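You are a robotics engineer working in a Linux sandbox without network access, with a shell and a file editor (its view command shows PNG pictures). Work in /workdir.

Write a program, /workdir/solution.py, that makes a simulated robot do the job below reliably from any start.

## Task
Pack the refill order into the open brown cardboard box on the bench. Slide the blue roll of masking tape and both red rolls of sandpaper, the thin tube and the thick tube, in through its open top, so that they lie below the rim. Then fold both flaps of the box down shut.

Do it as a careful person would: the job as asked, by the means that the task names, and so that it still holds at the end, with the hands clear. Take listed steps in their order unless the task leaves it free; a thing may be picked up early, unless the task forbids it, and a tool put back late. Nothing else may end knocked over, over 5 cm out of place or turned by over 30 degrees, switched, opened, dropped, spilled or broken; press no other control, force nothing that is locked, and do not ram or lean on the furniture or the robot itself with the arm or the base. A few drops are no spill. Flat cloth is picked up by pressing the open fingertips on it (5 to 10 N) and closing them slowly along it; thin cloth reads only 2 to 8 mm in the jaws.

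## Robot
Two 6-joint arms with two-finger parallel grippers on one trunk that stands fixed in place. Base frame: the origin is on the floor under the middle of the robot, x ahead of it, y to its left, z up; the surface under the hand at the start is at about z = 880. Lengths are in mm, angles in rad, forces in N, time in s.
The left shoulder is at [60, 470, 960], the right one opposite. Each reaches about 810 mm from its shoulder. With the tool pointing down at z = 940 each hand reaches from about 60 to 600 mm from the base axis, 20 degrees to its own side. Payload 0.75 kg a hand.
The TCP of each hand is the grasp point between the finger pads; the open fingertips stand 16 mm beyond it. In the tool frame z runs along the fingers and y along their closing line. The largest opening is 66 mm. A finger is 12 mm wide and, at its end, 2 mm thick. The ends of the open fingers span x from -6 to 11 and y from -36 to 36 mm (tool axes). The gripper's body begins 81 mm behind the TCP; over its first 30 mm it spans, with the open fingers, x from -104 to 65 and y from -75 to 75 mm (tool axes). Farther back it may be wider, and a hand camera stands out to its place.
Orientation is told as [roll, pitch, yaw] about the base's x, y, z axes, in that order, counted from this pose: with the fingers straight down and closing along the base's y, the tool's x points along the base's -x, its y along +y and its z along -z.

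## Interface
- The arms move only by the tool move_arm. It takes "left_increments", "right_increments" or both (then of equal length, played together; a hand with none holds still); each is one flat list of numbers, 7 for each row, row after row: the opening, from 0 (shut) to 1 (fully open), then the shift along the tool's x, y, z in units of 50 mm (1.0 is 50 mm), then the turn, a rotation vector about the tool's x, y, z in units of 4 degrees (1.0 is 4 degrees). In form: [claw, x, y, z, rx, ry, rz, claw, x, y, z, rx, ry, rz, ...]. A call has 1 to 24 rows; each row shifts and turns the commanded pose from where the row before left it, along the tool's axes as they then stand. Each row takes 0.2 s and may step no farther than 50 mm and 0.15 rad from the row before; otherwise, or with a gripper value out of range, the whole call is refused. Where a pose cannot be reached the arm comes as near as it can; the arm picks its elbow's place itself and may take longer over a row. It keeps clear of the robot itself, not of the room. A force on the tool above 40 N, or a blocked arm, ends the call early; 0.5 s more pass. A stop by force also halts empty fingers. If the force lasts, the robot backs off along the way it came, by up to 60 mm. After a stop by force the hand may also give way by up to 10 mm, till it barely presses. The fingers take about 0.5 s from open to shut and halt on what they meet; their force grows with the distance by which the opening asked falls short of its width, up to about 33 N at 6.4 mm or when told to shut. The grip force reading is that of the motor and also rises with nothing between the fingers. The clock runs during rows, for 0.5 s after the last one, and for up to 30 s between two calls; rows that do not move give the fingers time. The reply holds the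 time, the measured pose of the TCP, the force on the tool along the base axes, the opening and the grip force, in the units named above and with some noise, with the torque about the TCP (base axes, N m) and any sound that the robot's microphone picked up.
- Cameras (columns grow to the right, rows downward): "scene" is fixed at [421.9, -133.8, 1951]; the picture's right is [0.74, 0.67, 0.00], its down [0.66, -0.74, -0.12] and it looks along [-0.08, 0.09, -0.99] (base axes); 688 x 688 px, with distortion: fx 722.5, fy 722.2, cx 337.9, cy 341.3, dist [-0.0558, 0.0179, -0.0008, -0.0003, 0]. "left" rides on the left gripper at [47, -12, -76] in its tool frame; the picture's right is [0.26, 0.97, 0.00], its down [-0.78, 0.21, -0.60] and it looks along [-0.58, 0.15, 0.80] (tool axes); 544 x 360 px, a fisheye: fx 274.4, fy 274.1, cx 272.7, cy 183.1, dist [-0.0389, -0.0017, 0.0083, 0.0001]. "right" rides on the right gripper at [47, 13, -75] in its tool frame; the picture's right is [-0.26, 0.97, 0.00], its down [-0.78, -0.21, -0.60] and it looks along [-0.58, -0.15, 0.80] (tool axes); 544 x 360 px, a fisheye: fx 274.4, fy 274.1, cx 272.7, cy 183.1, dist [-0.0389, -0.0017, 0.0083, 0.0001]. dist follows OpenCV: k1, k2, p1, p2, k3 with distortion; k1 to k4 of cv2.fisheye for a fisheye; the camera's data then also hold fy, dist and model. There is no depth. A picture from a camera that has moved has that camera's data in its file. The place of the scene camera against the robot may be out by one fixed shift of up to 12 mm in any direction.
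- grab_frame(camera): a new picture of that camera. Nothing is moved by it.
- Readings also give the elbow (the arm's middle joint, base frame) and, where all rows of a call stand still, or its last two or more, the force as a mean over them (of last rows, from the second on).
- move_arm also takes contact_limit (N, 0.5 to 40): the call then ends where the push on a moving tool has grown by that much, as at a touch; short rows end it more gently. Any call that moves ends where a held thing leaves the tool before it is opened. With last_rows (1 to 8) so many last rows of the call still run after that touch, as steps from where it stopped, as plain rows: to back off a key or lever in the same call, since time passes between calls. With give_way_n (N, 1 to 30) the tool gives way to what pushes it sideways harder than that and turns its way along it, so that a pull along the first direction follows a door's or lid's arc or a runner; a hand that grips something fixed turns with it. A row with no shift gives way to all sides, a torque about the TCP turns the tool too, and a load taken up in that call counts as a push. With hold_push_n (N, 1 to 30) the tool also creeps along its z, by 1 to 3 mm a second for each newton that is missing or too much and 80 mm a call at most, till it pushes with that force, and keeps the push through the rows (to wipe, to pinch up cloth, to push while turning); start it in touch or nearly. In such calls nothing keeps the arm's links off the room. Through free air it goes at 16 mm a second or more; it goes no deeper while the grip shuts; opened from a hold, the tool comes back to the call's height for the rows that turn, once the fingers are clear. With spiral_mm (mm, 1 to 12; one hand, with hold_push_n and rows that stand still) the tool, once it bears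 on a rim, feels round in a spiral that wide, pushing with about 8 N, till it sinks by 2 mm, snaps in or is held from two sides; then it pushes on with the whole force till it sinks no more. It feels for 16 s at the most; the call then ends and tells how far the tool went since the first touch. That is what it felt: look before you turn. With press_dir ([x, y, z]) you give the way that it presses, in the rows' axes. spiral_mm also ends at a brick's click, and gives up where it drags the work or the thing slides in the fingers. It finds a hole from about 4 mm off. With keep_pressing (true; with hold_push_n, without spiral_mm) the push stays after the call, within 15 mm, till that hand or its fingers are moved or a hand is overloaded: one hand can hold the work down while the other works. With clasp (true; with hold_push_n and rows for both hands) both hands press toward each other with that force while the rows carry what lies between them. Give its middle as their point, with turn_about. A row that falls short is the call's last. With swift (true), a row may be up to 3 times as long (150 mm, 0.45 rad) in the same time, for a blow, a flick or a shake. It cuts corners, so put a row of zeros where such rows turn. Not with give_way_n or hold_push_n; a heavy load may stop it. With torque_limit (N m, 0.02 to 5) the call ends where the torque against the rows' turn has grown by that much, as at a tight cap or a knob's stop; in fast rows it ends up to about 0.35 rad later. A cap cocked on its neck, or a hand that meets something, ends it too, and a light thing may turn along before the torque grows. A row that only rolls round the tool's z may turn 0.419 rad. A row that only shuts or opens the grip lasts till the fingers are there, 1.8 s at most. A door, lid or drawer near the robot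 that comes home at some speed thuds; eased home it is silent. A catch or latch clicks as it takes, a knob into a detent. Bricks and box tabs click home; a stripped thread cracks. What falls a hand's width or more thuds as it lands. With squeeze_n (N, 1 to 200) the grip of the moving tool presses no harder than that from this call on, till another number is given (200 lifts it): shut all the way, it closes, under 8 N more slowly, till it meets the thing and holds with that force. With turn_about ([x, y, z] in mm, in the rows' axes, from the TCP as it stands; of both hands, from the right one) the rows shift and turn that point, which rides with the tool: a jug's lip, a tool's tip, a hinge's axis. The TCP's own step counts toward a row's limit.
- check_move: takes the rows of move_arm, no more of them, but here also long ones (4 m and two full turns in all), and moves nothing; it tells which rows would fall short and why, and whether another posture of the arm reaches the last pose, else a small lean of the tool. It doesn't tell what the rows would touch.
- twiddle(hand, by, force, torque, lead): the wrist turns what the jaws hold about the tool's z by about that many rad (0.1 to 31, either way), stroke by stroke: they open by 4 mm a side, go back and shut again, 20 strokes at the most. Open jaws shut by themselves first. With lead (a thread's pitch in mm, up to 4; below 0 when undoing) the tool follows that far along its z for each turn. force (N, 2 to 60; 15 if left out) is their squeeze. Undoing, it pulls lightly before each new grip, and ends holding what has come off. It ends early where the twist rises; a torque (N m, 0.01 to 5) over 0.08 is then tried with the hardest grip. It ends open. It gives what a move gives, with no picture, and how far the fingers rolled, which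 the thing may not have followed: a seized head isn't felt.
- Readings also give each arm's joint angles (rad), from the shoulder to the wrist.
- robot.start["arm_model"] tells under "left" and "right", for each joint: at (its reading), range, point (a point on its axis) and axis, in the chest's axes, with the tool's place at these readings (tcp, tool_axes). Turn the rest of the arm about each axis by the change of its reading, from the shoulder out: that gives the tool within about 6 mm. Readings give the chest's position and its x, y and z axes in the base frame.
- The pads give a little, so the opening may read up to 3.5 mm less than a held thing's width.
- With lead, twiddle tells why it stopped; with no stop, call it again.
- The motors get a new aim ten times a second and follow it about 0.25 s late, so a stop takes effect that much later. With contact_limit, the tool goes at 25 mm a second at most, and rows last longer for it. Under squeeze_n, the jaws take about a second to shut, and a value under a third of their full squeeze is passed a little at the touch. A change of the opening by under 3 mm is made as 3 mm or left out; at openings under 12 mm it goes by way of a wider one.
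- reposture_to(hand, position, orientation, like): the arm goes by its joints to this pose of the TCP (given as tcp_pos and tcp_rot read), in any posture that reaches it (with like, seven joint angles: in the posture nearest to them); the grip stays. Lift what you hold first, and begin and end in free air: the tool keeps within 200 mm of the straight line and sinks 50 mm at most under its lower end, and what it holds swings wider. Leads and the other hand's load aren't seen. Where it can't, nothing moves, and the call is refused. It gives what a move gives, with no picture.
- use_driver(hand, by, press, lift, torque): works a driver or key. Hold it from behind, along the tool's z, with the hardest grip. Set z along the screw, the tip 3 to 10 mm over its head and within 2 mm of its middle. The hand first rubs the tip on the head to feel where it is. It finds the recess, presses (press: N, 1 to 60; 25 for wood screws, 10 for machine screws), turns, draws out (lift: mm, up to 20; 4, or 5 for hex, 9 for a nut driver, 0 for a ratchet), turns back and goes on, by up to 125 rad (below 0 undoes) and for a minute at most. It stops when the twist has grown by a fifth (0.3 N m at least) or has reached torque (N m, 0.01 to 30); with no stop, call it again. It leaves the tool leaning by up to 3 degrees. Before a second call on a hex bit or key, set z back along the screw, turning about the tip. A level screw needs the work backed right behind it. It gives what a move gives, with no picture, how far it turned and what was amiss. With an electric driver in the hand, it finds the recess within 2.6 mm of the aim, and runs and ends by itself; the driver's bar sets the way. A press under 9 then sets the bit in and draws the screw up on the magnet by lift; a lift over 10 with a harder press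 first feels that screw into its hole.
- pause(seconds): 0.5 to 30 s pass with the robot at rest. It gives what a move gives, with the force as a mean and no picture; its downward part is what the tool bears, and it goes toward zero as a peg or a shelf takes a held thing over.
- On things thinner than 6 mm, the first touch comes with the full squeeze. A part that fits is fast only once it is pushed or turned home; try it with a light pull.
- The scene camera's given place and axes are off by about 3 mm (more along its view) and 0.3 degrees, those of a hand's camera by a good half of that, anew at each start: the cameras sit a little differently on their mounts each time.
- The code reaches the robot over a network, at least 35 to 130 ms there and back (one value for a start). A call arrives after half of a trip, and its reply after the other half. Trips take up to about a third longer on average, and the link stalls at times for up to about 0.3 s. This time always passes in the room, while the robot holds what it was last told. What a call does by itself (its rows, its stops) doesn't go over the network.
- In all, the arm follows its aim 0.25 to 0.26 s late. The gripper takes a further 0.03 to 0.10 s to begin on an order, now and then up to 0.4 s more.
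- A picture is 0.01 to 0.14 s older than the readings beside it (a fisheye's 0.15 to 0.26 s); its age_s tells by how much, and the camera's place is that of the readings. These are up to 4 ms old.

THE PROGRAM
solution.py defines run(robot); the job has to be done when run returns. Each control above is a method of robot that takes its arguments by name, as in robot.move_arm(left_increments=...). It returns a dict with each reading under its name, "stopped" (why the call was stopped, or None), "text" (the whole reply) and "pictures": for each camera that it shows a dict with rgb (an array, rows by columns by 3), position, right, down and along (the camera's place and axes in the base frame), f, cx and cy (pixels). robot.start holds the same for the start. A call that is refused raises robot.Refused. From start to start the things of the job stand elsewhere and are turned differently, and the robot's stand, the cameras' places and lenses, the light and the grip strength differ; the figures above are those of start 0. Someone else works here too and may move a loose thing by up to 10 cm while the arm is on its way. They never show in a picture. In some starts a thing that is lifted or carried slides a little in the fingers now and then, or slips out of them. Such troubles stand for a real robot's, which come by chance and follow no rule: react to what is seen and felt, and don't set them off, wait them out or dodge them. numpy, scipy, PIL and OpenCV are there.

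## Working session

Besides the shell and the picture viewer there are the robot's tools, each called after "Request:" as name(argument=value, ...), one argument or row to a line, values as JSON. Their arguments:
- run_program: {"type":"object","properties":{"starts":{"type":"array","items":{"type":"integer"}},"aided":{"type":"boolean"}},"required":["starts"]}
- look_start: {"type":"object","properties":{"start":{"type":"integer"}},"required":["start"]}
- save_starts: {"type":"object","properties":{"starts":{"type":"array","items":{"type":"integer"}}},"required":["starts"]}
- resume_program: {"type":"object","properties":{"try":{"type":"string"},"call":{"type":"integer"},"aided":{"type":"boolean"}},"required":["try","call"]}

Start 0 reads:
time: 0.0
left_tcp_pos: [300.1, 470.1, 1175.0]
left_tcp_rot: [0.0, 0.005, 0.005]
left_ft_force: [-0.3, 0.3, -0.6]
left_ft_torque: [0.02, 0.01, 0.02]
left_finger_gap: 65.9
left_grip_force: 0.1
left_joint angles: [-0.002, -0.318, 0.0, 1.508, 0.0, 1.958, 0.003]
left_elbow: [23.0, 470.1, 1264.0]
right_tcp_pos: [264.2, -119.8, 1180.3]
right_tcp_rot: [-0.007, 0.007, 0.002]
right_ft_force: [1.2, 1.5, 1.5]
right_ft_torque: [0.03, 0.04, 0.01]
right_finger_gap: 65.9
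right_grip_force: 0.1
right_joint angles: [1.042, 0.316, 0.0, 0.719, 0.003, 2.117, 1.042]
right_elbow: [136.0, -341.0, 1227.0]
chest position: [-0.1, -0.0, 959.8]
chest axes: [[1.0, 0.0, 0.0], [0.0, 1.0, 0.0], [0.0, 0.0, 1.0]]
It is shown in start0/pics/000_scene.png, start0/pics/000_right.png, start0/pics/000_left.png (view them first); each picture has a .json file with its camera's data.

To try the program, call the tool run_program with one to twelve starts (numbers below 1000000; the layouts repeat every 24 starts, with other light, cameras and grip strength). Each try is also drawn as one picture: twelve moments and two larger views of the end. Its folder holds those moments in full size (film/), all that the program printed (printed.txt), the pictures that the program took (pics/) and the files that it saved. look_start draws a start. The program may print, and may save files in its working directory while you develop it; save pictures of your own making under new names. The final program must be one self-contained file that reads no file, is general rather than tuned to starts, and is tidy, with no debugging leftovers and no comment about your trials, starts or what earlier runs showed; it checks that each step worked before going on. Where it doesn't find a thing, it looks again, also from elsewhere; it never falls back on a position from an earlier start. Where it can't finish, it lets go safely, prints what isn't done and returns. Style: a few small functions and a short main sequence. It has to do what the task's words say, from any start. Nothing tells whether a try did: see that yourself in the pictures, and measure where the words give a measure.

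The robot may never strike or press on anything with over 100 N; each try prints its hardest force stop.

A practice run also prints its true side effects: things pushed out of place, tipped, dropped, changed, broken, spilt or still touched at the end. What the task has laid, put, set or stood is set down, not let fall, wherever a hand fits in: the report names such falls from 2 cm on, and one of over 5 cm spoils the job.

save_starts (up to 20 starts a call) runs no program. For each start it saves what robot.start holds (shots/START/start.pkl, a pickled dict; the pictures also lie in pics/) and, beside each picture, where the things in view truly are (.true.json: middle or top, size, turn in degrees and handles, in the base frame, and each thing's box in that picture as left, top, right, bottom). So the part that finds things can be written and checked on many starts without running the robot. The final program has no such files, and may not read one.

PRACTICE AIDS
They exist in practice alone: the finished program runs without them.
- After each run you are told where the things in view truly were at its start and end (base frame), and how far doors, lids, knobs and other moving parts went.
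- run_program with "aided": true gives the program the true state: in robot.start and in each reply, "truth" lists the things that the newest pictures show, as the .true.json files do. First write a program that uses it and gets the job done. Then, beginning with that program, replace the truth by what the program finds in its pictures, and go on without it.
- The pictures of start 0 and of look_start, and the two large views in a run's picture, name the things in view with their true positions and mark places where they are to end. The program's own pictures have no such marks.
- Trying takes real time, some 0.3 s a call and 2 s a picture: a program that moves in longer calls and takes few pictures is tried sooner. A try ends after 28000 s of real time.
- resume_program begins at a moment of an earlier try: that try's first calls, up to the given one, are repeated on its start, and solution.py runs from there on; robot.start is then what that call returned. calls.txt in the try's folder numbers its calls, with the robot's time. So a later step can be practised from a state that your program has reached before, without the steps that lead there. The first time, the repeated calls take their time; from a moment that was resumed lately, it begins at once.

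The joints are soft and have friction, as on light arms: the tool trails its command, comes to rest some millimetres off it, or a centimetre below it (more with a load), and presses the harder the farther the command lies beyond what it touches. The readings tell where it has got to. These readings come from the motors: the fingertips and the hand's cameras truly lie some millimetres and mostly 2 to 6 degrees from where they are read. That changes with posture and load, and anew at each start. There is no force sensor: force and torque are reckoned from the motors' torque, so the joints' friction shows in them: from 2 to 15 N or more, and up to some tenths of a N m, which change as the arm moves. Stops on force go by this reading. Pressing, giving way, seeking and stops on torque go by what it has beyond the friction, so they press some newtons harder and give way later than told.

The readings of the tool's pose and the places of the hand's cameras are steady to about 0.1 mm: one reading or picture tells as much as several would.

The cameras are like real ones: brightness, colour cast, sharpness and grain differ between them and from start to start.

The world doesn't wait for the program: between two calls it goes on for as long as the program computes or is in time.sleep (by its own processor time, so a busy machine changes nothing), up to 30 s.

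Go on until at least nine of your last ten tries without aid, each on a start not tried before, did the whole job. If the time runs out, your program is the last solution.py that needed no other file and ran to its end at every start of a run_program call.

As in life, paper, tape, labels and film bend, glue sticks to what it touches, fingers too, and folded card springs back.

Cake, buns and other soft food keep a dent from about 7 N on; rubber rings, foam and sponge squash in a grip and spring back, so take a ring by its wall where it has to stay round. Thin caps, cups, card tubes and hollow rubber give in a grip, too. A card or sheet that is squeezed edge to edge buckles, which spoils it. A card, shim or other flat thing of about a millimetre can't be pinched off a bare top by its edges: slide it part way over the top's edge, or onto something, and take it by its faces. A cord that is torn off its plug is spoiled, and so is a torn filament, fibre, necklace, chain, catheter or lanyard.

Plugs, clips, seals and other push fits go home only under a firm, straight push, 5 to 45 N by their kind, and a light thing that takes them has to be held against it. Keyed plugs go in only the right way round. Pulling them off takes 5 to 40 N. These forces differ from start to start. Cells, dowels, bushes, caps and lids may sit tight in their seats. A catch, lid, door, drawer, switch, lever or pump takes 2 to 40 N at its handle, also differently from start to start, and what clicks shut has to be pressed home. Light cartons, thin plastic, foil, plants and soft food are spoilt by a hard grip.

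```bash
cd /workdir; ls -laR . | head -50; cat start0/pics/*.json; nproc; python3 -c "import cv2, numpy, scipy; print(cv2.__version__, numpy.__version__, scipy.__version__)"; pip list 2>/dev/null
```

```text
.:
total 16
drwxr-xr-x  4 agent agent 4096 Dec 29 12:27 .
drwxr-xr-x 22 root  root  4096 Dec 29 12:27 ..
drwxr-xr-x  2 agent agent 4096 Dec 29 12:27 pics
drwxr-xr-x  3 agent agent 4096 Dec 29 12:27 start0

./pics:
total 8
drwxr-xr-x 2 agent agent 4096 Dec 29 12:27 .
drwxr-xr-x 4 agent agent 4096 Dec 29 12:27 ..

./start0:
total 12
drwxr-xr-x 3 agent agent 4096 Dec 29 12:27 .
drwxr-xr-x 4 agent agent 4096 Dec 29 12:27 ..
drwxr-xr-x 2 agent agent 4096 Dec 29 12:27 pics

./start0/pics:
total 1300
drwxr-xr-x 2 agent agent   4096 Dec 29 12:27 .
drwxr-xr-x 3 agent agent   4096 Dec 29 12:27 ..
-rw-r--r-- 1 agent agent    273 Jan  1  1970 000_left.json
-rw-r--r-- 1 agent agent 272875 Jan  1  1970 000_left.png
-rw-r--r-- 1 agent agent    275 Jan  1  1970 000_right.json
-rw-r--r-- 1 agent agent 311364 Jan  1  1970 000_right.png
-rw-r--r-- 1 agent agent    275 Jan  1  1970 000_scene.json
-rw-r--r-- 1 agent agent 717616 Jan  1  1970 000_scene.png
{"position": [252.9, 457.2, 1251.1], "right": [-0.2592, 0.9658, 0.0007], "down": [0.7789, 0.2086, 0.5915], "along": [0.5711, 0.1539, -0.8063], "f": 274.4, "cx": 272.7, "cy": 183.1, "fy": 274.1, "dist": [-0.0389, -0.0017, 0.0083, 0.0001], "model": "fisheye", "age_s": 0.219}{"position": [218.7, -106.1, 1255.9], "right": [0.2559, 0.9667, -0.0094], "down": [0.7798, -0.2007, 0.5929], "along": [0.5713, -0.159, -0.8052], "f": 274.4, "cx": 272.7, "cy": 183.1, "fy": 274.1, "dist": [-0.0389, -0.0017, 0.0083, 0.0001], "model": "fisheye", "age_s": 0.194}{"position": [421.9, -133.8, 1951.0], "right": [0.7441, 0.6681, 0.0], "down": [0.6629, -0.7383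, -0.1243], "along": [-0.083, 0.0925, -0.9922], "f": 722.5, "cx": 337.9, "cy": 341.3, "fy": 722.2, "dist": [-0.0558, 0.0179, -0.0008, -0.0003, 0], "model": "radial", "age_s": 0.096}2
4.12.0 2.3.5 1.16.1
```

View /workdir/start0/pics/000_scene.png

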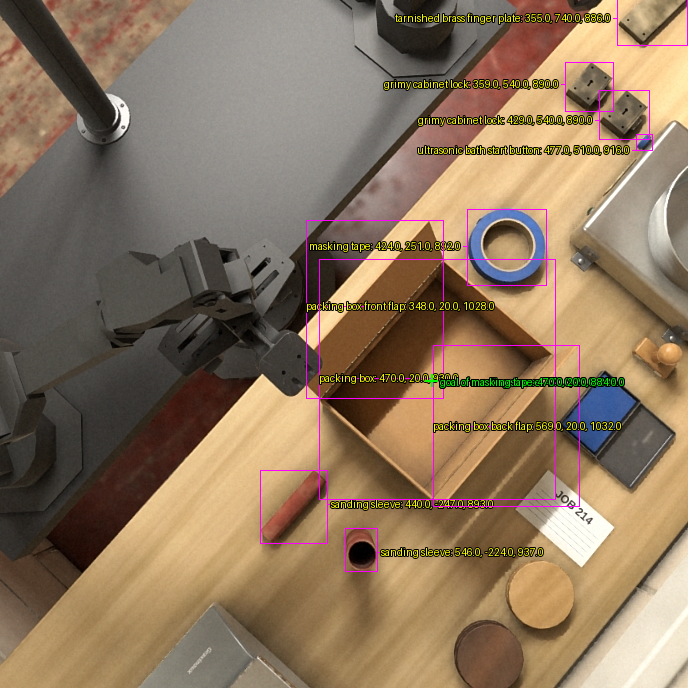

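View /workdir/start0/pics/000_right.png

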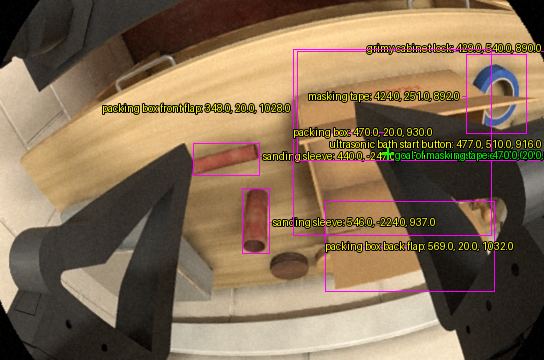

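View /workdir/start0/pics/000_left.png

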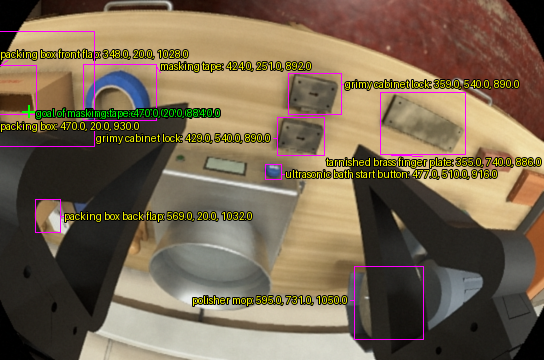

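Request:
save_starts(
  starts=[0,1,2,3,4,5,6,7,8,9,10,11,12,13,14,15,16,17,18,19],
)

```text
shots/0: start.pkl, pics/000_scene.true.json, pics/000_right.true.json, pics/000_left.true.json
shots/1: start.pkl, pics/000_scene.true.json, pics/000_right.true.json, pics/000_left.true.json
shots/2: start.pkl, pics/000_scene.true.json, pics/000_right.true.json, pics/000_left.true.json
shots/3: start.pkl, pics/000_scene.true.json, pics/000_right.true.json, pics/000_left.true.json
shots/4: start.pkl, pics/000_scene.true.json, pics/000_right.true.json, pics/000_left.true.json
shots/5: start.pkl, pics/000_scene.true.json, pics/000_right.true.json, pics/000_left.true.json
shots/6: start.pkl, pics/000_scene.true.json, pics/000_right.true.json, pics/000_left.true.json
shots/7: start.pkl, pics/000_scene.true.json, pics/000_right.true.json, pics/000_left.true.json
shots/8: start.pkl, pics/000_scene.true.json, pics/000_right.true.json, pics/000_left.true.json
shots/9: start.pkl, pics/000_scene.true.json, pics/000_right.true.json, pics/000_left.true.json
shots/10: start.pkl, pics/000_scene.true.json, pics/000_right.true.json, pics/000_left.true.json
shots/11: start.pkl, pics/000_scene.true.json, pics/000_right.true.json, pics/000_left.true.json
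shots/12: start.pkl, pics/000_scene.true.json, pics/000_right.true.json, pics/000_left.true.json
shots/13: start.pkl, pics/000_scene.true.json, pics/000_right.true.json, pics/000_left.true.json
shots/14: start.pkl, pics/000_scene.true.json, pics/000_right.true.json, pics/000_left.true.json
shots/15: start.pkl, pics/000_scene.true.json, pics/000_right.true.json, pics/000_left.true.json
shots/16: start.pkl, pics/000_scene.true.json, pics/000_right.true.json, pics/000_left.true.json
shots/17: start.pkl, pics/000_scene.true.json, pics/000_right.true.json, pics/000_left.true.json
shots/18: start.pkl, pics/000_scene.true.json, pics/000_right.true.json, pics/000_left.true.json
shots/19: start.pkl, pics/000_scene.true.json, pics/000_right.true.json, pics/000_left.true.json
```

Request:
save_starts(
  starts=[20,21,22,23,24,25,26,27,28,29,30,31,32,33,34,35,36,37,38,39],
)

```text
shots/20: start.pkl, pics/000_scene.true.json, pics/000_right.true.json, pics/000_left.true.json
shots/21: start.pkl, pics/000_scene.true.json, pics/000_right.true.json, pics/000_left.true.json
shots/22: start.pkl, pics/000_scene.true.json, pics/000_right.true.json, pics/000_left.true.json
shots/23: start.pkl, pics/000_scene.true.json, pics/000_right.true.json, pics/000_left.true.json
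shots/24: start.pkl, pics/000_scene.true.json, pics/000_right.true.json, pics/000_left.true.json
shots/25: start.pkl, pics/000_scene.true.json, pics/000_right.true.json, pics/000_left.true.json
shots/26: start.pkl, pics/000_scene.true.json, pics/000_right.true.json, pics/000_left.true.json
shots/27: start.pkl, pics/000_scene.true.json, pics/000_right.true.json, pics/000_left.true.json
shots/28: start.pkl, pics/000_scene.true.json, pics/000_right.true.json, pics/000_left.true.json
shots/29: start.pkl, pics/000_scene.true.json, pics/000_right.true.json, pics/000_left.true.json
shots/30: start.pkl, pics/000_scene.true.json, pics/000_right.true.json, pics/000_left.true.json
shots/31: start.pkl, pics/000_scene.true.json, pics/000_right.true.json, pics/000_left.true.json
shots/32: start.pkl, pics/000_scene.true.json, pics/000_right.true.json, pics/000_left.true.json
shots/33: start.pkl, pics/000_scene.true.json, pics/000_right.true.json, pics/000_left.true.json
shots/34: start.pkl, pics/000_scene.true.json, pics/000_right.true.json, pics/000_left.true.json
shots/35: start.pkl, pics/000_scene.true.json, pics/000_right.true.json, pics/000_left.true.json
shots/36: start.pkl, pics/000_scene.true.json, pics/000_right.true.json, pics/000_left.true.json
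shots/37: start.pkl, pics/000_scene.true.json, pics/000_right.true.json, pics/000_left.true.json
shots/38: start.pkl, pics/000_scene.true.json, pics/000_right.true.json, pics/000_left.true.json
shots/39: start.pkl, pics/000_scene.true.json, pics/000_right.true.json, pics/000_left.true.json
```

```bash
cd /workdir; ls shots/0 shots/0/pics; cat shots/0/pics/000_scene.true.json; echo; python3 -c "
import pickle, numpy as np
s=pickle.load(open('shots/0/start.pkl','rb'))
for k,v in s.items():
    if k=='pictures':
        for c,p in v.items(): print(c,{a:(b if a!='rgb' else b.shape) for a,b in p.items()})
    else: print(k,repr(v))
"
```

```text
shots/0:
pics
start.pkl

shots/0/pics:
000_left.json
000_left.png
000_left.true.json
000_right.json
000_right.png
000_right.true.json
000_scene.json
000_scene.png
000_scene.true.json
{"time_s": 0.0, "things": [{"name": "sanding sleeve", "centre": [440.0, -247.0, 893.0], "size": [26.0, 26.0, 115.0], "yaw": 0.0, "tilt": 90, "foot_top_z": [880.0, 906.0], "box": [260, 470, 327, 543]}, {"name": "packing box inside", "top": [470.0, 20.0, 884.0], "size": [240.0, 180.0], "yaw": -90.0}, {"name": "sanding sleeve", "centre": [546.0, -224.0, 937.0], "size": [40.0, 40.0, 115.0], "yaw": -3.0, "tilt": 0, "foot_top_z": [880.0, 995.0], "box": [345, 528, 377, 571]}, {"name": "masking tape", "centre": [424.0, 251.0, 892.0], "size": [112.0, 112.0, 25.0], "yaw": -93.0, "tilt": 0, "foot_top_z": [880.0, 905.0], "box": [467, 209, 546, 285]}, {"name": "packing box front flap", "centre": [348.0, 20.0, 1028.0], "handles": [[330.0, 20.0, 1065.0]], "moves": "turns", "axis": [0.0, -1.0, 0.0], "pivot": [369.0, 20.0, 982.0], "now": 115.0, "shut_open": [0.0, 200.0], "box": [306, 220, 443, 398]}, {"name": "packing box back flap", "centre": [569.0, 20.0, 1032.0], "handles":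 [[568.0, 20.0, 1073.0]], "moves": "turns", "axis": [0.0, 1.0, 0.0], "pivot": [571.0, 20.0, 982.0], "now": 88.0, "shut_open": [0.0, 200.0], "box": [433, 345, 579, 506]}, {"name": "grimy cabinet lock", "centre": [359.0, 540.0, 890.0], "size": [60.0, 49.0, 20.0], "yaw": -88.0, "tilt": 0, "foot_top_z": [880.0, 900.0], "box": [565, 62, 613, 111]}, {"name": "ultrasonic bath start button", "centre": [477.0, 510.0, 916.0], "handles": [[472.0, 510.0, 916.0]], "moves": "slides", "axis": [1.0, 0.0, 0.0], "now": -0.0, "shut_open": [0.0, 4.0], "box": [636, 134, 652, 150]}, {"name": "grimy cabinet lock", "centre": [429.0, 540.0, 890.0], "size": [60.0, 49.0, 20.0], "yaw": -90.0, "tilt": 0, "foot_top_z": [880.0, 900.0], "box": [599, 90, 649, 139]}, {"name": "packing box", "centre": [470.0, 20.0, 930.0], "size": [260.0, 200.0, 100.0], "yaw": -90.0, "tilt": 0, "foot_top_z": [880.0, 980.0], "box": [319, 259, 555, 499]}, {"name": "tarnished brass finger plate", "centre": [355.0, 740.0, 886.0], "size": [160.0, 50.0, 12.0], "yaw": -94.0, "tilt": 0, "foot_top_z": [880.0, 892.0], "box": [617, -14, 687, 45]}, {"name": "polisher mop", "centre": [595.0, 731.0, 1050.0], "moves": "turns", "axis": [0.0, -1.0, 0.0], "pivot": [595.0, 730.0, 1050.0], "now": -0.0, "shut_open": [0.0, 360.0]}]}
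stopped None
text 'time: 0.0\nleft_tcp_pos: [300.1, 470.1, 1175.0]\nleft_tcp_rot: [0.0, 0.005, 0.005]\nleft_ft_force: [-0.3, 0.3, -0.6]\nleft_ft_torque: [0.02, 0.01, 0.02]\nleft_finger_gap: 65.9\nleft_grip_force: 0.1\nleft_joint angles: [-0.002, -0.318, 0.0, 1.508, 0.0, 1.958, 0.003]\nleft_elbow: [23.0, 470.1, 1264.0]\nright_tcp_pos: [264.2, -119.8, 1180.3]\nright_tcp_rot: [-0.007, 0.007, 0.002]\nright_ft_force: [1.2, 1.5, 1.5]\nright_ft_torque: [0.03, 0.04, 0.01]\nright_finger_gap: 65.9\nright_grip_force: 0.1\nright_joint angles: [1.042, 0.316, 0.0, 0.719, 0.003, 2.117, 1.042]\nright_elbow: [136.0, -341.0, 1227.0]\nchest position: [-0.1, -0.0, 959.8]\nchest axes: [[1.0, 0.0, 0.0], [0.0, 1.0, 0.0], [0.0, 0.0, 1.0]]'
time 0.0
left_tcp_pos [300.1, 470.1, 1175.0]
left_tcp_rot [0.0, 0.005, 0.005]
left_ft_force [-0.3, 0.3, -0.6]
left_ft_torque [0.02, 0.01, 0.02]
left_finger_gap 65.9
left_grip_force 0.1
left_joint angles [-0.002, -0.318, 0.0, 1.508, 0.0, 1.958, 0.003]
left_elbow [23.0, 470.1, 1264.0]
right_tcp_pos [264.2, -119.8, 1180.3]
right_tcp_rot [-0.007, 0.007, 0.002]
right_ft_force [1.2, 1.5, 1.5]
right_ft_torque [0.03, 0.04, 0.01]
right_finger_gap 65.9
right_grip_force 0.1
right_joint angles [1.042, 0.316, 0.0, 0.719, 0.003, 2.117, 1.042]
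right_elbow [136.0, -341.0, 1227.0]
chest position [-0.1, -0.0, 959.8]
chest axes [[1.0, 0.0, 0.0], [0.0, 1.0, 0.0], [0.0, 0.0, 1.0]]
scene {'position': array([ 421.9, -133.8, 1951. ]), 'right': array([0.7441, 0.6681, 0.    ]), 'down': array([ 0.6629, -0.7383, -0.1243]), 'along': array([-0.083 ,  0.0925, -0.9922]), 'f': 722.5, 'cx': 337.9, 'cy': 341.3, 'fy': 722.2, 'dist': array([-0.0558,  0.0179, -0.0008, -0.0003,  0.    ]), 'model': 'radial', 'age_s': 0.096, 'rgb': (688, 688, 3)}
right {'position': array([ 218.7, -106.1, 1255.9]), 'right': array([ 0.2559,  0.9667, -0.0094]), 'down': array([ 0.7798, -0.2007,  0.5929]), 'along': array([ 0.5713, -0.159 , -0.8052]), 'f': 274.4, 'cx': 272.7, 'cy': 183.1, 'fy': 274.1, 'dist': array([-0.0389, -0.0017,  0.0083,  0.0001]), 'model': 'fisheye', 'age_s': 0.194, 'rgb': (360, 544, 3)}
left {'position': array([ 252.9,  457.2, 1251.1]), 'right': array([-2.592e-01,  9.658e-01,  7.000e-04]), 'down': array([0.7789, 0.2086, 0.5915]), 'along': array([ 0.5711,  0.1539, -0.8063]), 'f': 274.4, 'cx': 272.7, 'cy': 183.1, 'fy': 274.1, 'dist': array([-0.0389, -0.0017,  0.0083,  0.0001]), 'model': 'fisheye', 'age_s': 0.219, 'rgb': (360, 544, 3)}
arm_model {'left': {'at': [-0.00087, -0.31817, 0.0, 1.50884, 0.0007, 1.95756, 0.00314], 'range': [[-3.05433, 3.05433], [-1.81514, 1.22173], [0.0, 0.0], [0.03491, 3.10669], [-3.05433, 3.05433], [-1.8326, 2.19911], [-3.05433, 3.05433]], 'point': [[60.0, 470.0, -48.1], [60.0, 470.0, 0.0], [60.0, 470.0, 0.0], [22.7, 470.0, 303.6], [208.4, 470.1, 377.8], [301.3, 470.2, 414.9], [300.6, 470.1, 310.1]], 'axis': [[0.0, 0.0, -1.0], [-0.0009, 1.0, 0.0], [0.0, 0.0, 0.0], [-0.0009, 1.0, 0.0], [-0.9286, -0.0008, -0.3711], [-0.0006, 1.0, -0.0007], [0.0067, 0.0007, 1.0]], 'slides': [False, False, False, False, False, False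, False], 'tcp': [300.0, 470.1, 215.1], 'tool_axes': [[-1.0, -0.0046, 0.0059], [-0.0046, 1.0, -0.0007], [-0.0059, -0.0007, -1.0]]}, 'right': {'at': [1.04179, 0.31573, 0.0, 0.7189, 0.00297, 2.11726, 1.04109], 'range': [[-3.05433, 3.05433], [-1.81514, 1.22173], [0.0, 0.0], [0.03491, 3.10669], [-3.05433, 3.05433], [-1.8326, 2.19911], [-3.05433, 3.05433]], 'point': [[60.0, -470.0, -48.0], [60.0, -470.0, 0.0], [60.0, -470.0, 0.0], [135.6, -340.7, 266.7], [222.4, -192.3, 368.8], [265.7, -118.0, 419.9], [265.0, -118.8, 315.2]], 'axis': [[0.0, 0.0, 1.0], [-0.8633, 0.5047, 0.0], [0.0, 0.0, 0.0], [-0.8633, 0.5047, 0.0], [0.4339, 0.7422, 0.5108], [-0.8641, 0.5034, 0.0025], [-0.0074, -0.0076, -0.9999]], 'slides': [False, False, False, False, False, False, False], 'tcp': [264.3, -119.6, 220.2], 'tool_axes': [[-1.0, -0.0014, 0.0066], [-0.0014, 1.0, -0.0076], [-0.0066, -0.0076, -1.0]]}}
```

```bash
cd /workdir; mkdir -p dev; python3 -c "
import pickle, numpy as np, cv2
for b in range(4):
    ims=[]
    for i in range(b*6,b*6+6):
        s=pickle.load(open(f'shots/{i}/start.pkl','rb'))
        im=s['pictures']['scene']['rgb'][:,:,::-1].copy()
        cv2.putText(im,str(i),(10,40),0,1.2,(0,255,0),2)
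        ims.append(im)
    cv2.imwrite(f'dev/m{b}.png',np.vstack([np.hstack(ims[:3]),np.hstack(ims[3:])]))
"
```

```text
(no output)
```

View /workdir/dev/m0.png

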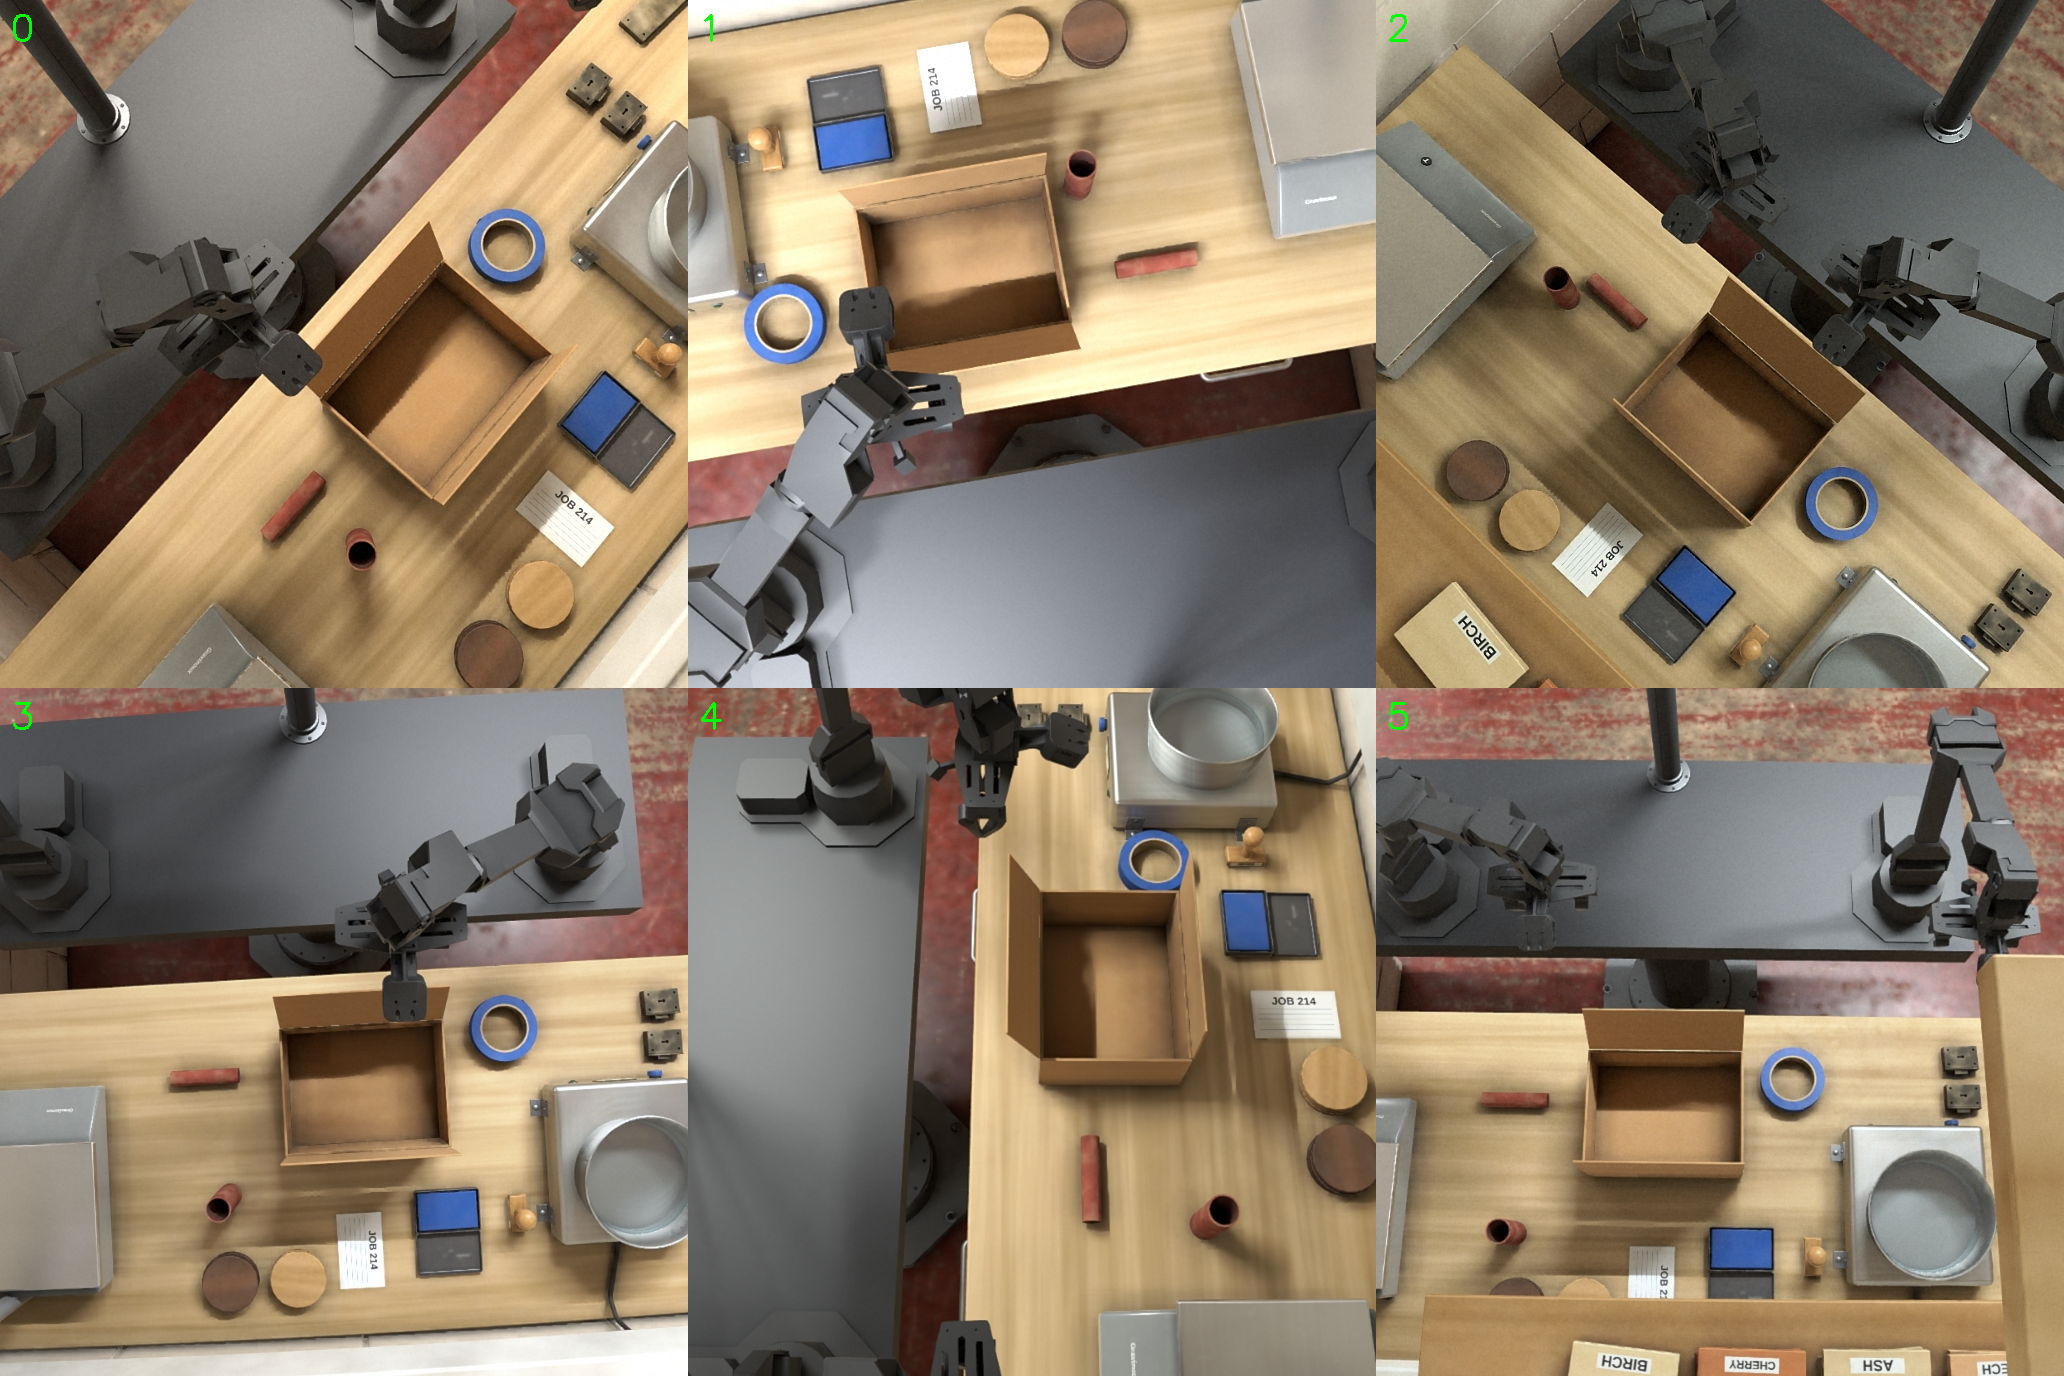

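View /workdir/dev/m1.png

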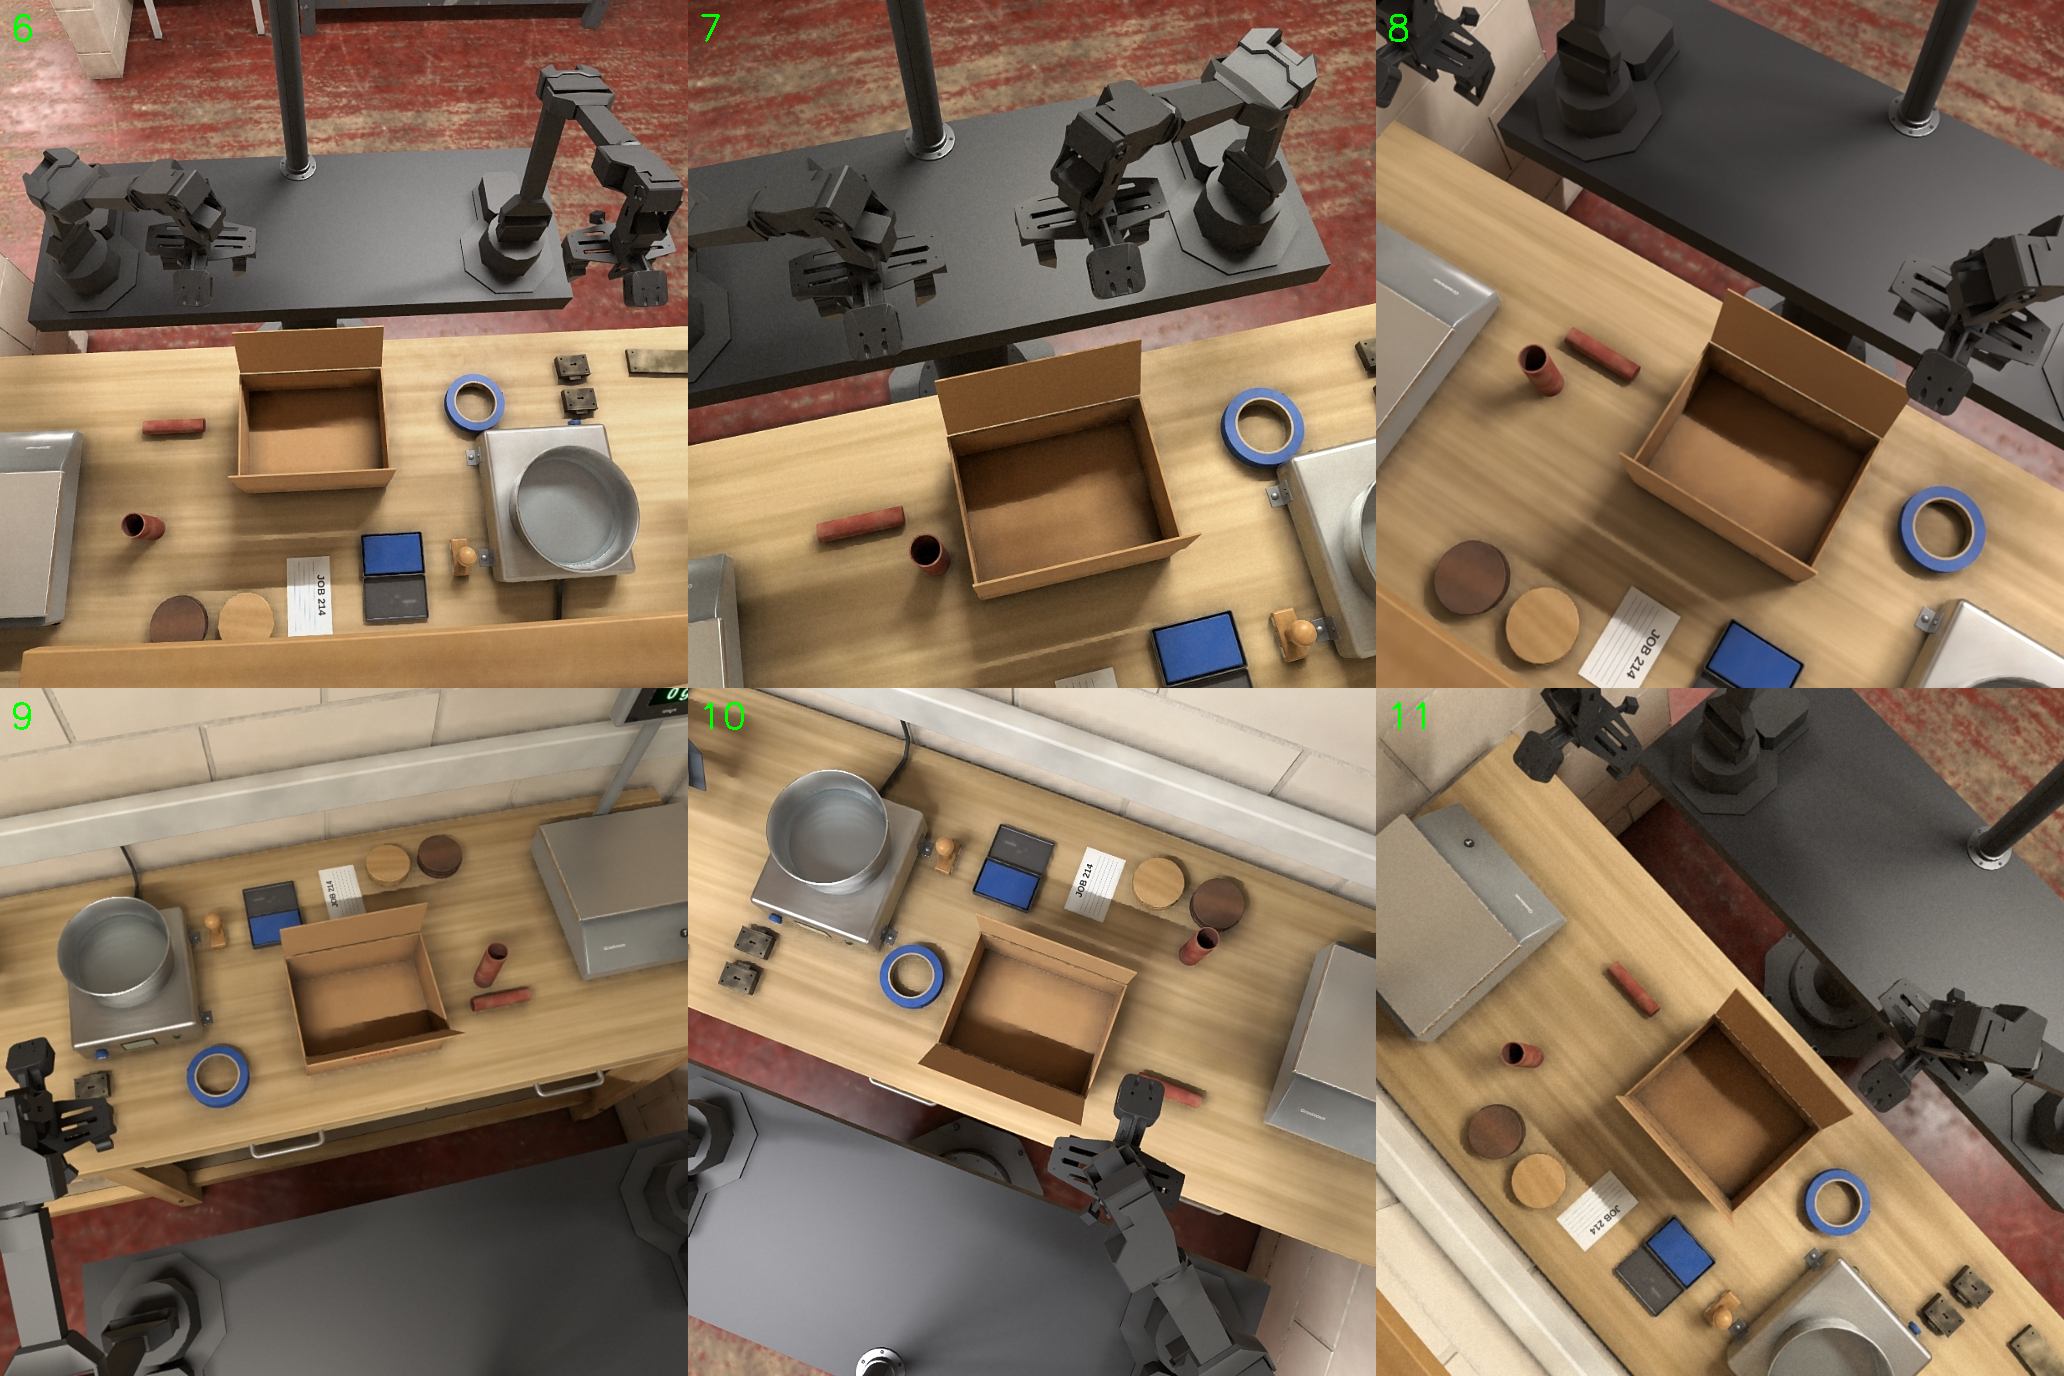

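```bash
cd /workdir; python3 -c "
import json,pickle,numpy as np
for i in range(40):
    th={}
    for c in ['scene','left','right']:
        for t in json.load(open(f'shots/{i}/pics/000_{c}.true.json'))['things']:
            n=t['name']
            if n=='sanding sleeve': n+=str(int(t['size'][0])//33)
            th.setdefault(n,t)
    s=pickle.load(open(f'shots/{i}/start.pkl','rb'))
    f=lambda n,*ks: ' '.join(str(np.array(th[n][k]).astype(int).tolist()).replace(' ','') for k in ks) if n in th else '-'
    print(i,'box',f('packing box','centre','size','yaw'),'F',f('packing box front flap','now'),'B',f('packing box back flap','now'),'tape',f('masking tape','centre','size','tilt'),'thin',f('sanding sleeve0','centre','size','yaw','tilt'),'thick',f('sanding sleeve1','centre','size','tilt'))
    if i<0: print('   ',s['chest position'],s['right_tcp_pos'],s['left_tcp_pos'],s['scene']['position'])
"
```

```text
0 box [470,20,930] [260,200,100] -90 F 115 B 88 tape [424,251,892] [112,112,25] 0 thin [440,-247,893] [26,26,115] 0 90 thick [546,-224,937] [40,40,115] 0
1 box [470,120,930] [260,200,100] -90 F 115 B 88 tape [444,385,892] [112,112,25] 0 thin [440,-147,893] [26,26,115] 0 90 thick [571,-58,937] [40,40,115] 0
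2 box [470,70,930] [260,200,100] -90 F 115 B 88 tape [445,286,892] [112,112,25] 0 thin [440,-197,893] [26,26,115] 0 90 thick [488,-264,937] [40,40,115] 0
3 box [470,70,930] [260,200,100] -90 F 115 B 88 tape [386,314,892] [112,112,25] 0 thin [440,-197,893] [26,26,115] 0 90 thick [644,-167,937] [40,40,115] 0
4 box [470,70,930] [260,200,100] -90 F 115 B 88 tape [553,300,892] [112,112,25] 0 thin [440,-197,893] [26,26,115] 0 90 thick [592,-257,937] [40,40,115] 0
5 box [520,20,930] [260,200,100] -90 F 115 B 88 tape [448,239,892] [112,112,25] 0 thin [490,-247,893] [26,26,115] 0 90 thick [718,-234,937] [40,40,115] 0
6 box [470,20,930] [260,200,100] -90 F 115 B 88 tape [422,331,892] [112,112,25] 0 thin [440,-247,893] [26,26,115] 0 90 thick [626,-278,937] [40,40,115] 0
7 box [470,70,930] [260,200,100] -90 F 115 B 88 tape [429,375,892] [112,112,25] 0 thin [440,-197,893] [26,26,115] 0 90 thick [507,-109,937] [40,40,115] 0
8 box [470,70,930] [260,200,100] -90 F 115 B 88 tape [412,329,892] [112,112,25] 0 thin [440,-197,893] [26,26,115] 0 90 thick [513,-241,937] [40,40,115] 0
9 box - F 115 B 88 tape [449,309,892] [112,112,25] 0 thin [490,-247,893] [26,26,115] 0 90 thick [544,-232,937] [40,40,115] 0
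10 box [470,-30,930] [260,200,100] -90 F 115 B 88 tape [469,197,892] [112,112,25] 0 thin [440,-297,893] [26,26,115] 0 90 thick [686,-256,937] [40,40,115] 0
11 box [520,20,930] [260,200,100] -90 F 115 B 88 tape [479,271,892] [112,112,25] 0 thin [490,-247,893] [26,26,115] 0 90 thick [706,-281,937] [40,40,115] 0
12 box [470,-30,930] [260,200,100] -90 F 115 B 88 tape [385,197,892] [112,112,25] 0 thin [440,-297,893] [26,26,115] 0 90 thick [621,-156,937] [40,40,115] 0
13 box [470,-30,930] [260,200,100] -90 F 115 B 88 tape [464,224,892] [112,112,25] 0 thin [440,-297,893] [26,26,115] 0 90 thick [620,-259,937] [40,40,115] 0
14 box [470,120,930] [260,200,100] -90 F 115 B 88 tape [411,357,892] [112,112,25] 0 thin [440,-147,893] [26,26,115] 0 90 thick [659,-61,937] [40,40,115] 0
15 box [520,20,930] [260,200,100] -90 F 115 B 88 tape [473,309,892] [112,112,25] 0 thin [490,-247,893] [26,26,115] 0 90 thick [639,-239,937] [40,40,115] 0
16 box [470,70,930] [260,200,100] -90 F 115 B 88 tape [412,297,892] [112,112,25] 0 thin [440,-197,893] [26,26,115] 0 90 thick [595,-266,937] [40,40,115] 0
17 box [470,70,930] [260,200,100] -90 F 115 B 88 tape [421,405,892] [112,112,25] 0 thin [440,-197,893] [26,26,115] 0 90 thick [625,-140,937] [40,40,115] 0
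18 box [470,70,930] [260,200,100] -90 F 115 B 88 tape [374,322,892] [112,112,25] 0 thin [440,-197,893] [26,26,115] 0 90 thick [525,-102,937] [40,40,115] 0
19 box - F 115 B 88 tape [407,308,892] [112,112,25] 0 thin [440,-247,893] [26,26,115] 0 90 thick [689,-240,937] [40,40,115] 0
20 box [520,20,930] [260,200,100] -90 F 115 B 88 tape [533,225,892] [112,112,25] 0 thin [490,-247,893] [26,26,115] 0 90 thick [730,-195,937] [40,40,115] 0
21 box [470,70,930] [260,200,100] -90 F 115 B 88 tape [419,337,892] [112,112,25] 0 thin [440,-197,893] [26,26,115] 0 90 thick [637,-144,937] [40,40,115] 0
22 box [470,120,930] [260,200,100] -90 F 115 B 88 tape [476,344,892] [112,112,25] 0 thin [440,-147,893] [26,26,115] 0 90 thick [604,-209,937] [40,40,115] 0
23 box [470,70,930] [260,200,100] -90 F 115 B 88 tape [429,389,892] [112,112,25] 0 thin [440,-197,893] [26,26,115] 0 90 thick [482,-103,937] [40,40,115] 0
24 box [470,20,930] [260,200,100] -90 F 115 B 88 tape [424,251,892] [112,112,25] 0 thin [440,-247,893] [26,26,115] 0 90 thick [546,-224,937] [40,40,115] 0
25 box [470,120,930] [260,200,100] -90 F 115 B 88 tape [444,385,892] [112,112,25] 0 thin [440,-147,893] [26,26,115] 0 90 thick [571,-58,937] [40,40,115] 0
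26 box [470,70,930] [260,200,100] -90 F 115 B 88 tape [445,286,892] [112,112,25] 0 thin [440,-197,893] [26,26,115] 0 90 thick [488,-264,937] [40,40,115] 0
27 box [470,70,930] [260,200,100] -90 F 115 B 88 tape [386,314,892] [112,112,25] 0 thin [440,-197,893] [26,26,115] 0 90 thick [644,-167,937] [40,40,115] 0
28 box [470,70,930] [260,200,100] -90 F 115 B 88 tape [553,300,892] [112,112,25] 0 thin [440,-197,893] [26,26,115] 0 90 thick [592,-257,937] [40,40,115] 0
29 box [520,20,930] [260,200,100] -90 F 115 B 88 tape [448,239,892] [112,112,25] 0 thin [490,-247,893] [26,26,115] 0 90 thick [718,-234,937] [40,40,115] 0
30 box [470,20,930] [260,200,100] -90 F 115 B 88 tape [422,331,892] [112,112,25] 0 thin [440,-247,893] [26,26,115] 0 90 thick [626,-278,937] [40,40,115] 0
31 box [470,70,930] [260,200,100] -90 F 115 B 88 tape [429,375,892] [112,112,25] 0 thin [440,-197,893] [26,26,115] 0 90 thick [507,-109,937] [40,40,115] 0
32 box [470,70,930] [260,200,100] -90 F 115 B 88 tape [412,329,892] [112,112,25] 0 thin [440,-197,893] [26,26,115] 0 90 thick [513,-241,937] [40,40,115] 0
33 box [520,20,930] [260,200,100] -90 F 115 B 88 tape [449,309,892] [112,112,25] 0 thin [490,-247,893] [26,26,115] 0 90 thick [544,-232,937] [40,40,115] 0
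34 box [470,-30,930] [260,200,100] -90 F 115 B 88 tape [469,197,892] [112,112,25] 0 thin [440,-297,893] [26,26,115] 0 90 thick [686,-256,937] [40,40,115] 0
35 box [520,20,930] [260,200,100] -90 F 115 B 88 tape [479,271,892] [112,112,25] 0 thin [490,-247,893] [26,26,115] 0 90 thick [706,-281,937] [40,40,115] 0
36 box [470,-30,930] [260,200,100] -90 F 115 B 88 tape [385,197,892] [112,112,25] 0 thin [440,-297,893] [26,26,115] 0 90 thick [621,-156,937] [40,40,115] 0
37 box [470,-30,930] [260,200,100] -90 F 115 B 88 tape [464,224,892] [112,112,25] 0 thin [440,-297,893] [26,26,115] 0 90 thick [620,-259,937] [40,40,115] 0
38 box [470,120,930] [260,200,100] -90 F 115 B 88 tape [411,357,892] [112,112,25] 0 thin [440,-147,893] [26,26,115] 0 90 thick [659,-61,937] [40,40,115] 0
39 box [520,20,930] [260,200,100] -90 F 115 B 88 tape [473,309,892] [112,112,25] 0 thin [490,-247,893] [26,26,115] 0 90 thick [639,-239,937] [40,40,115] 0
```

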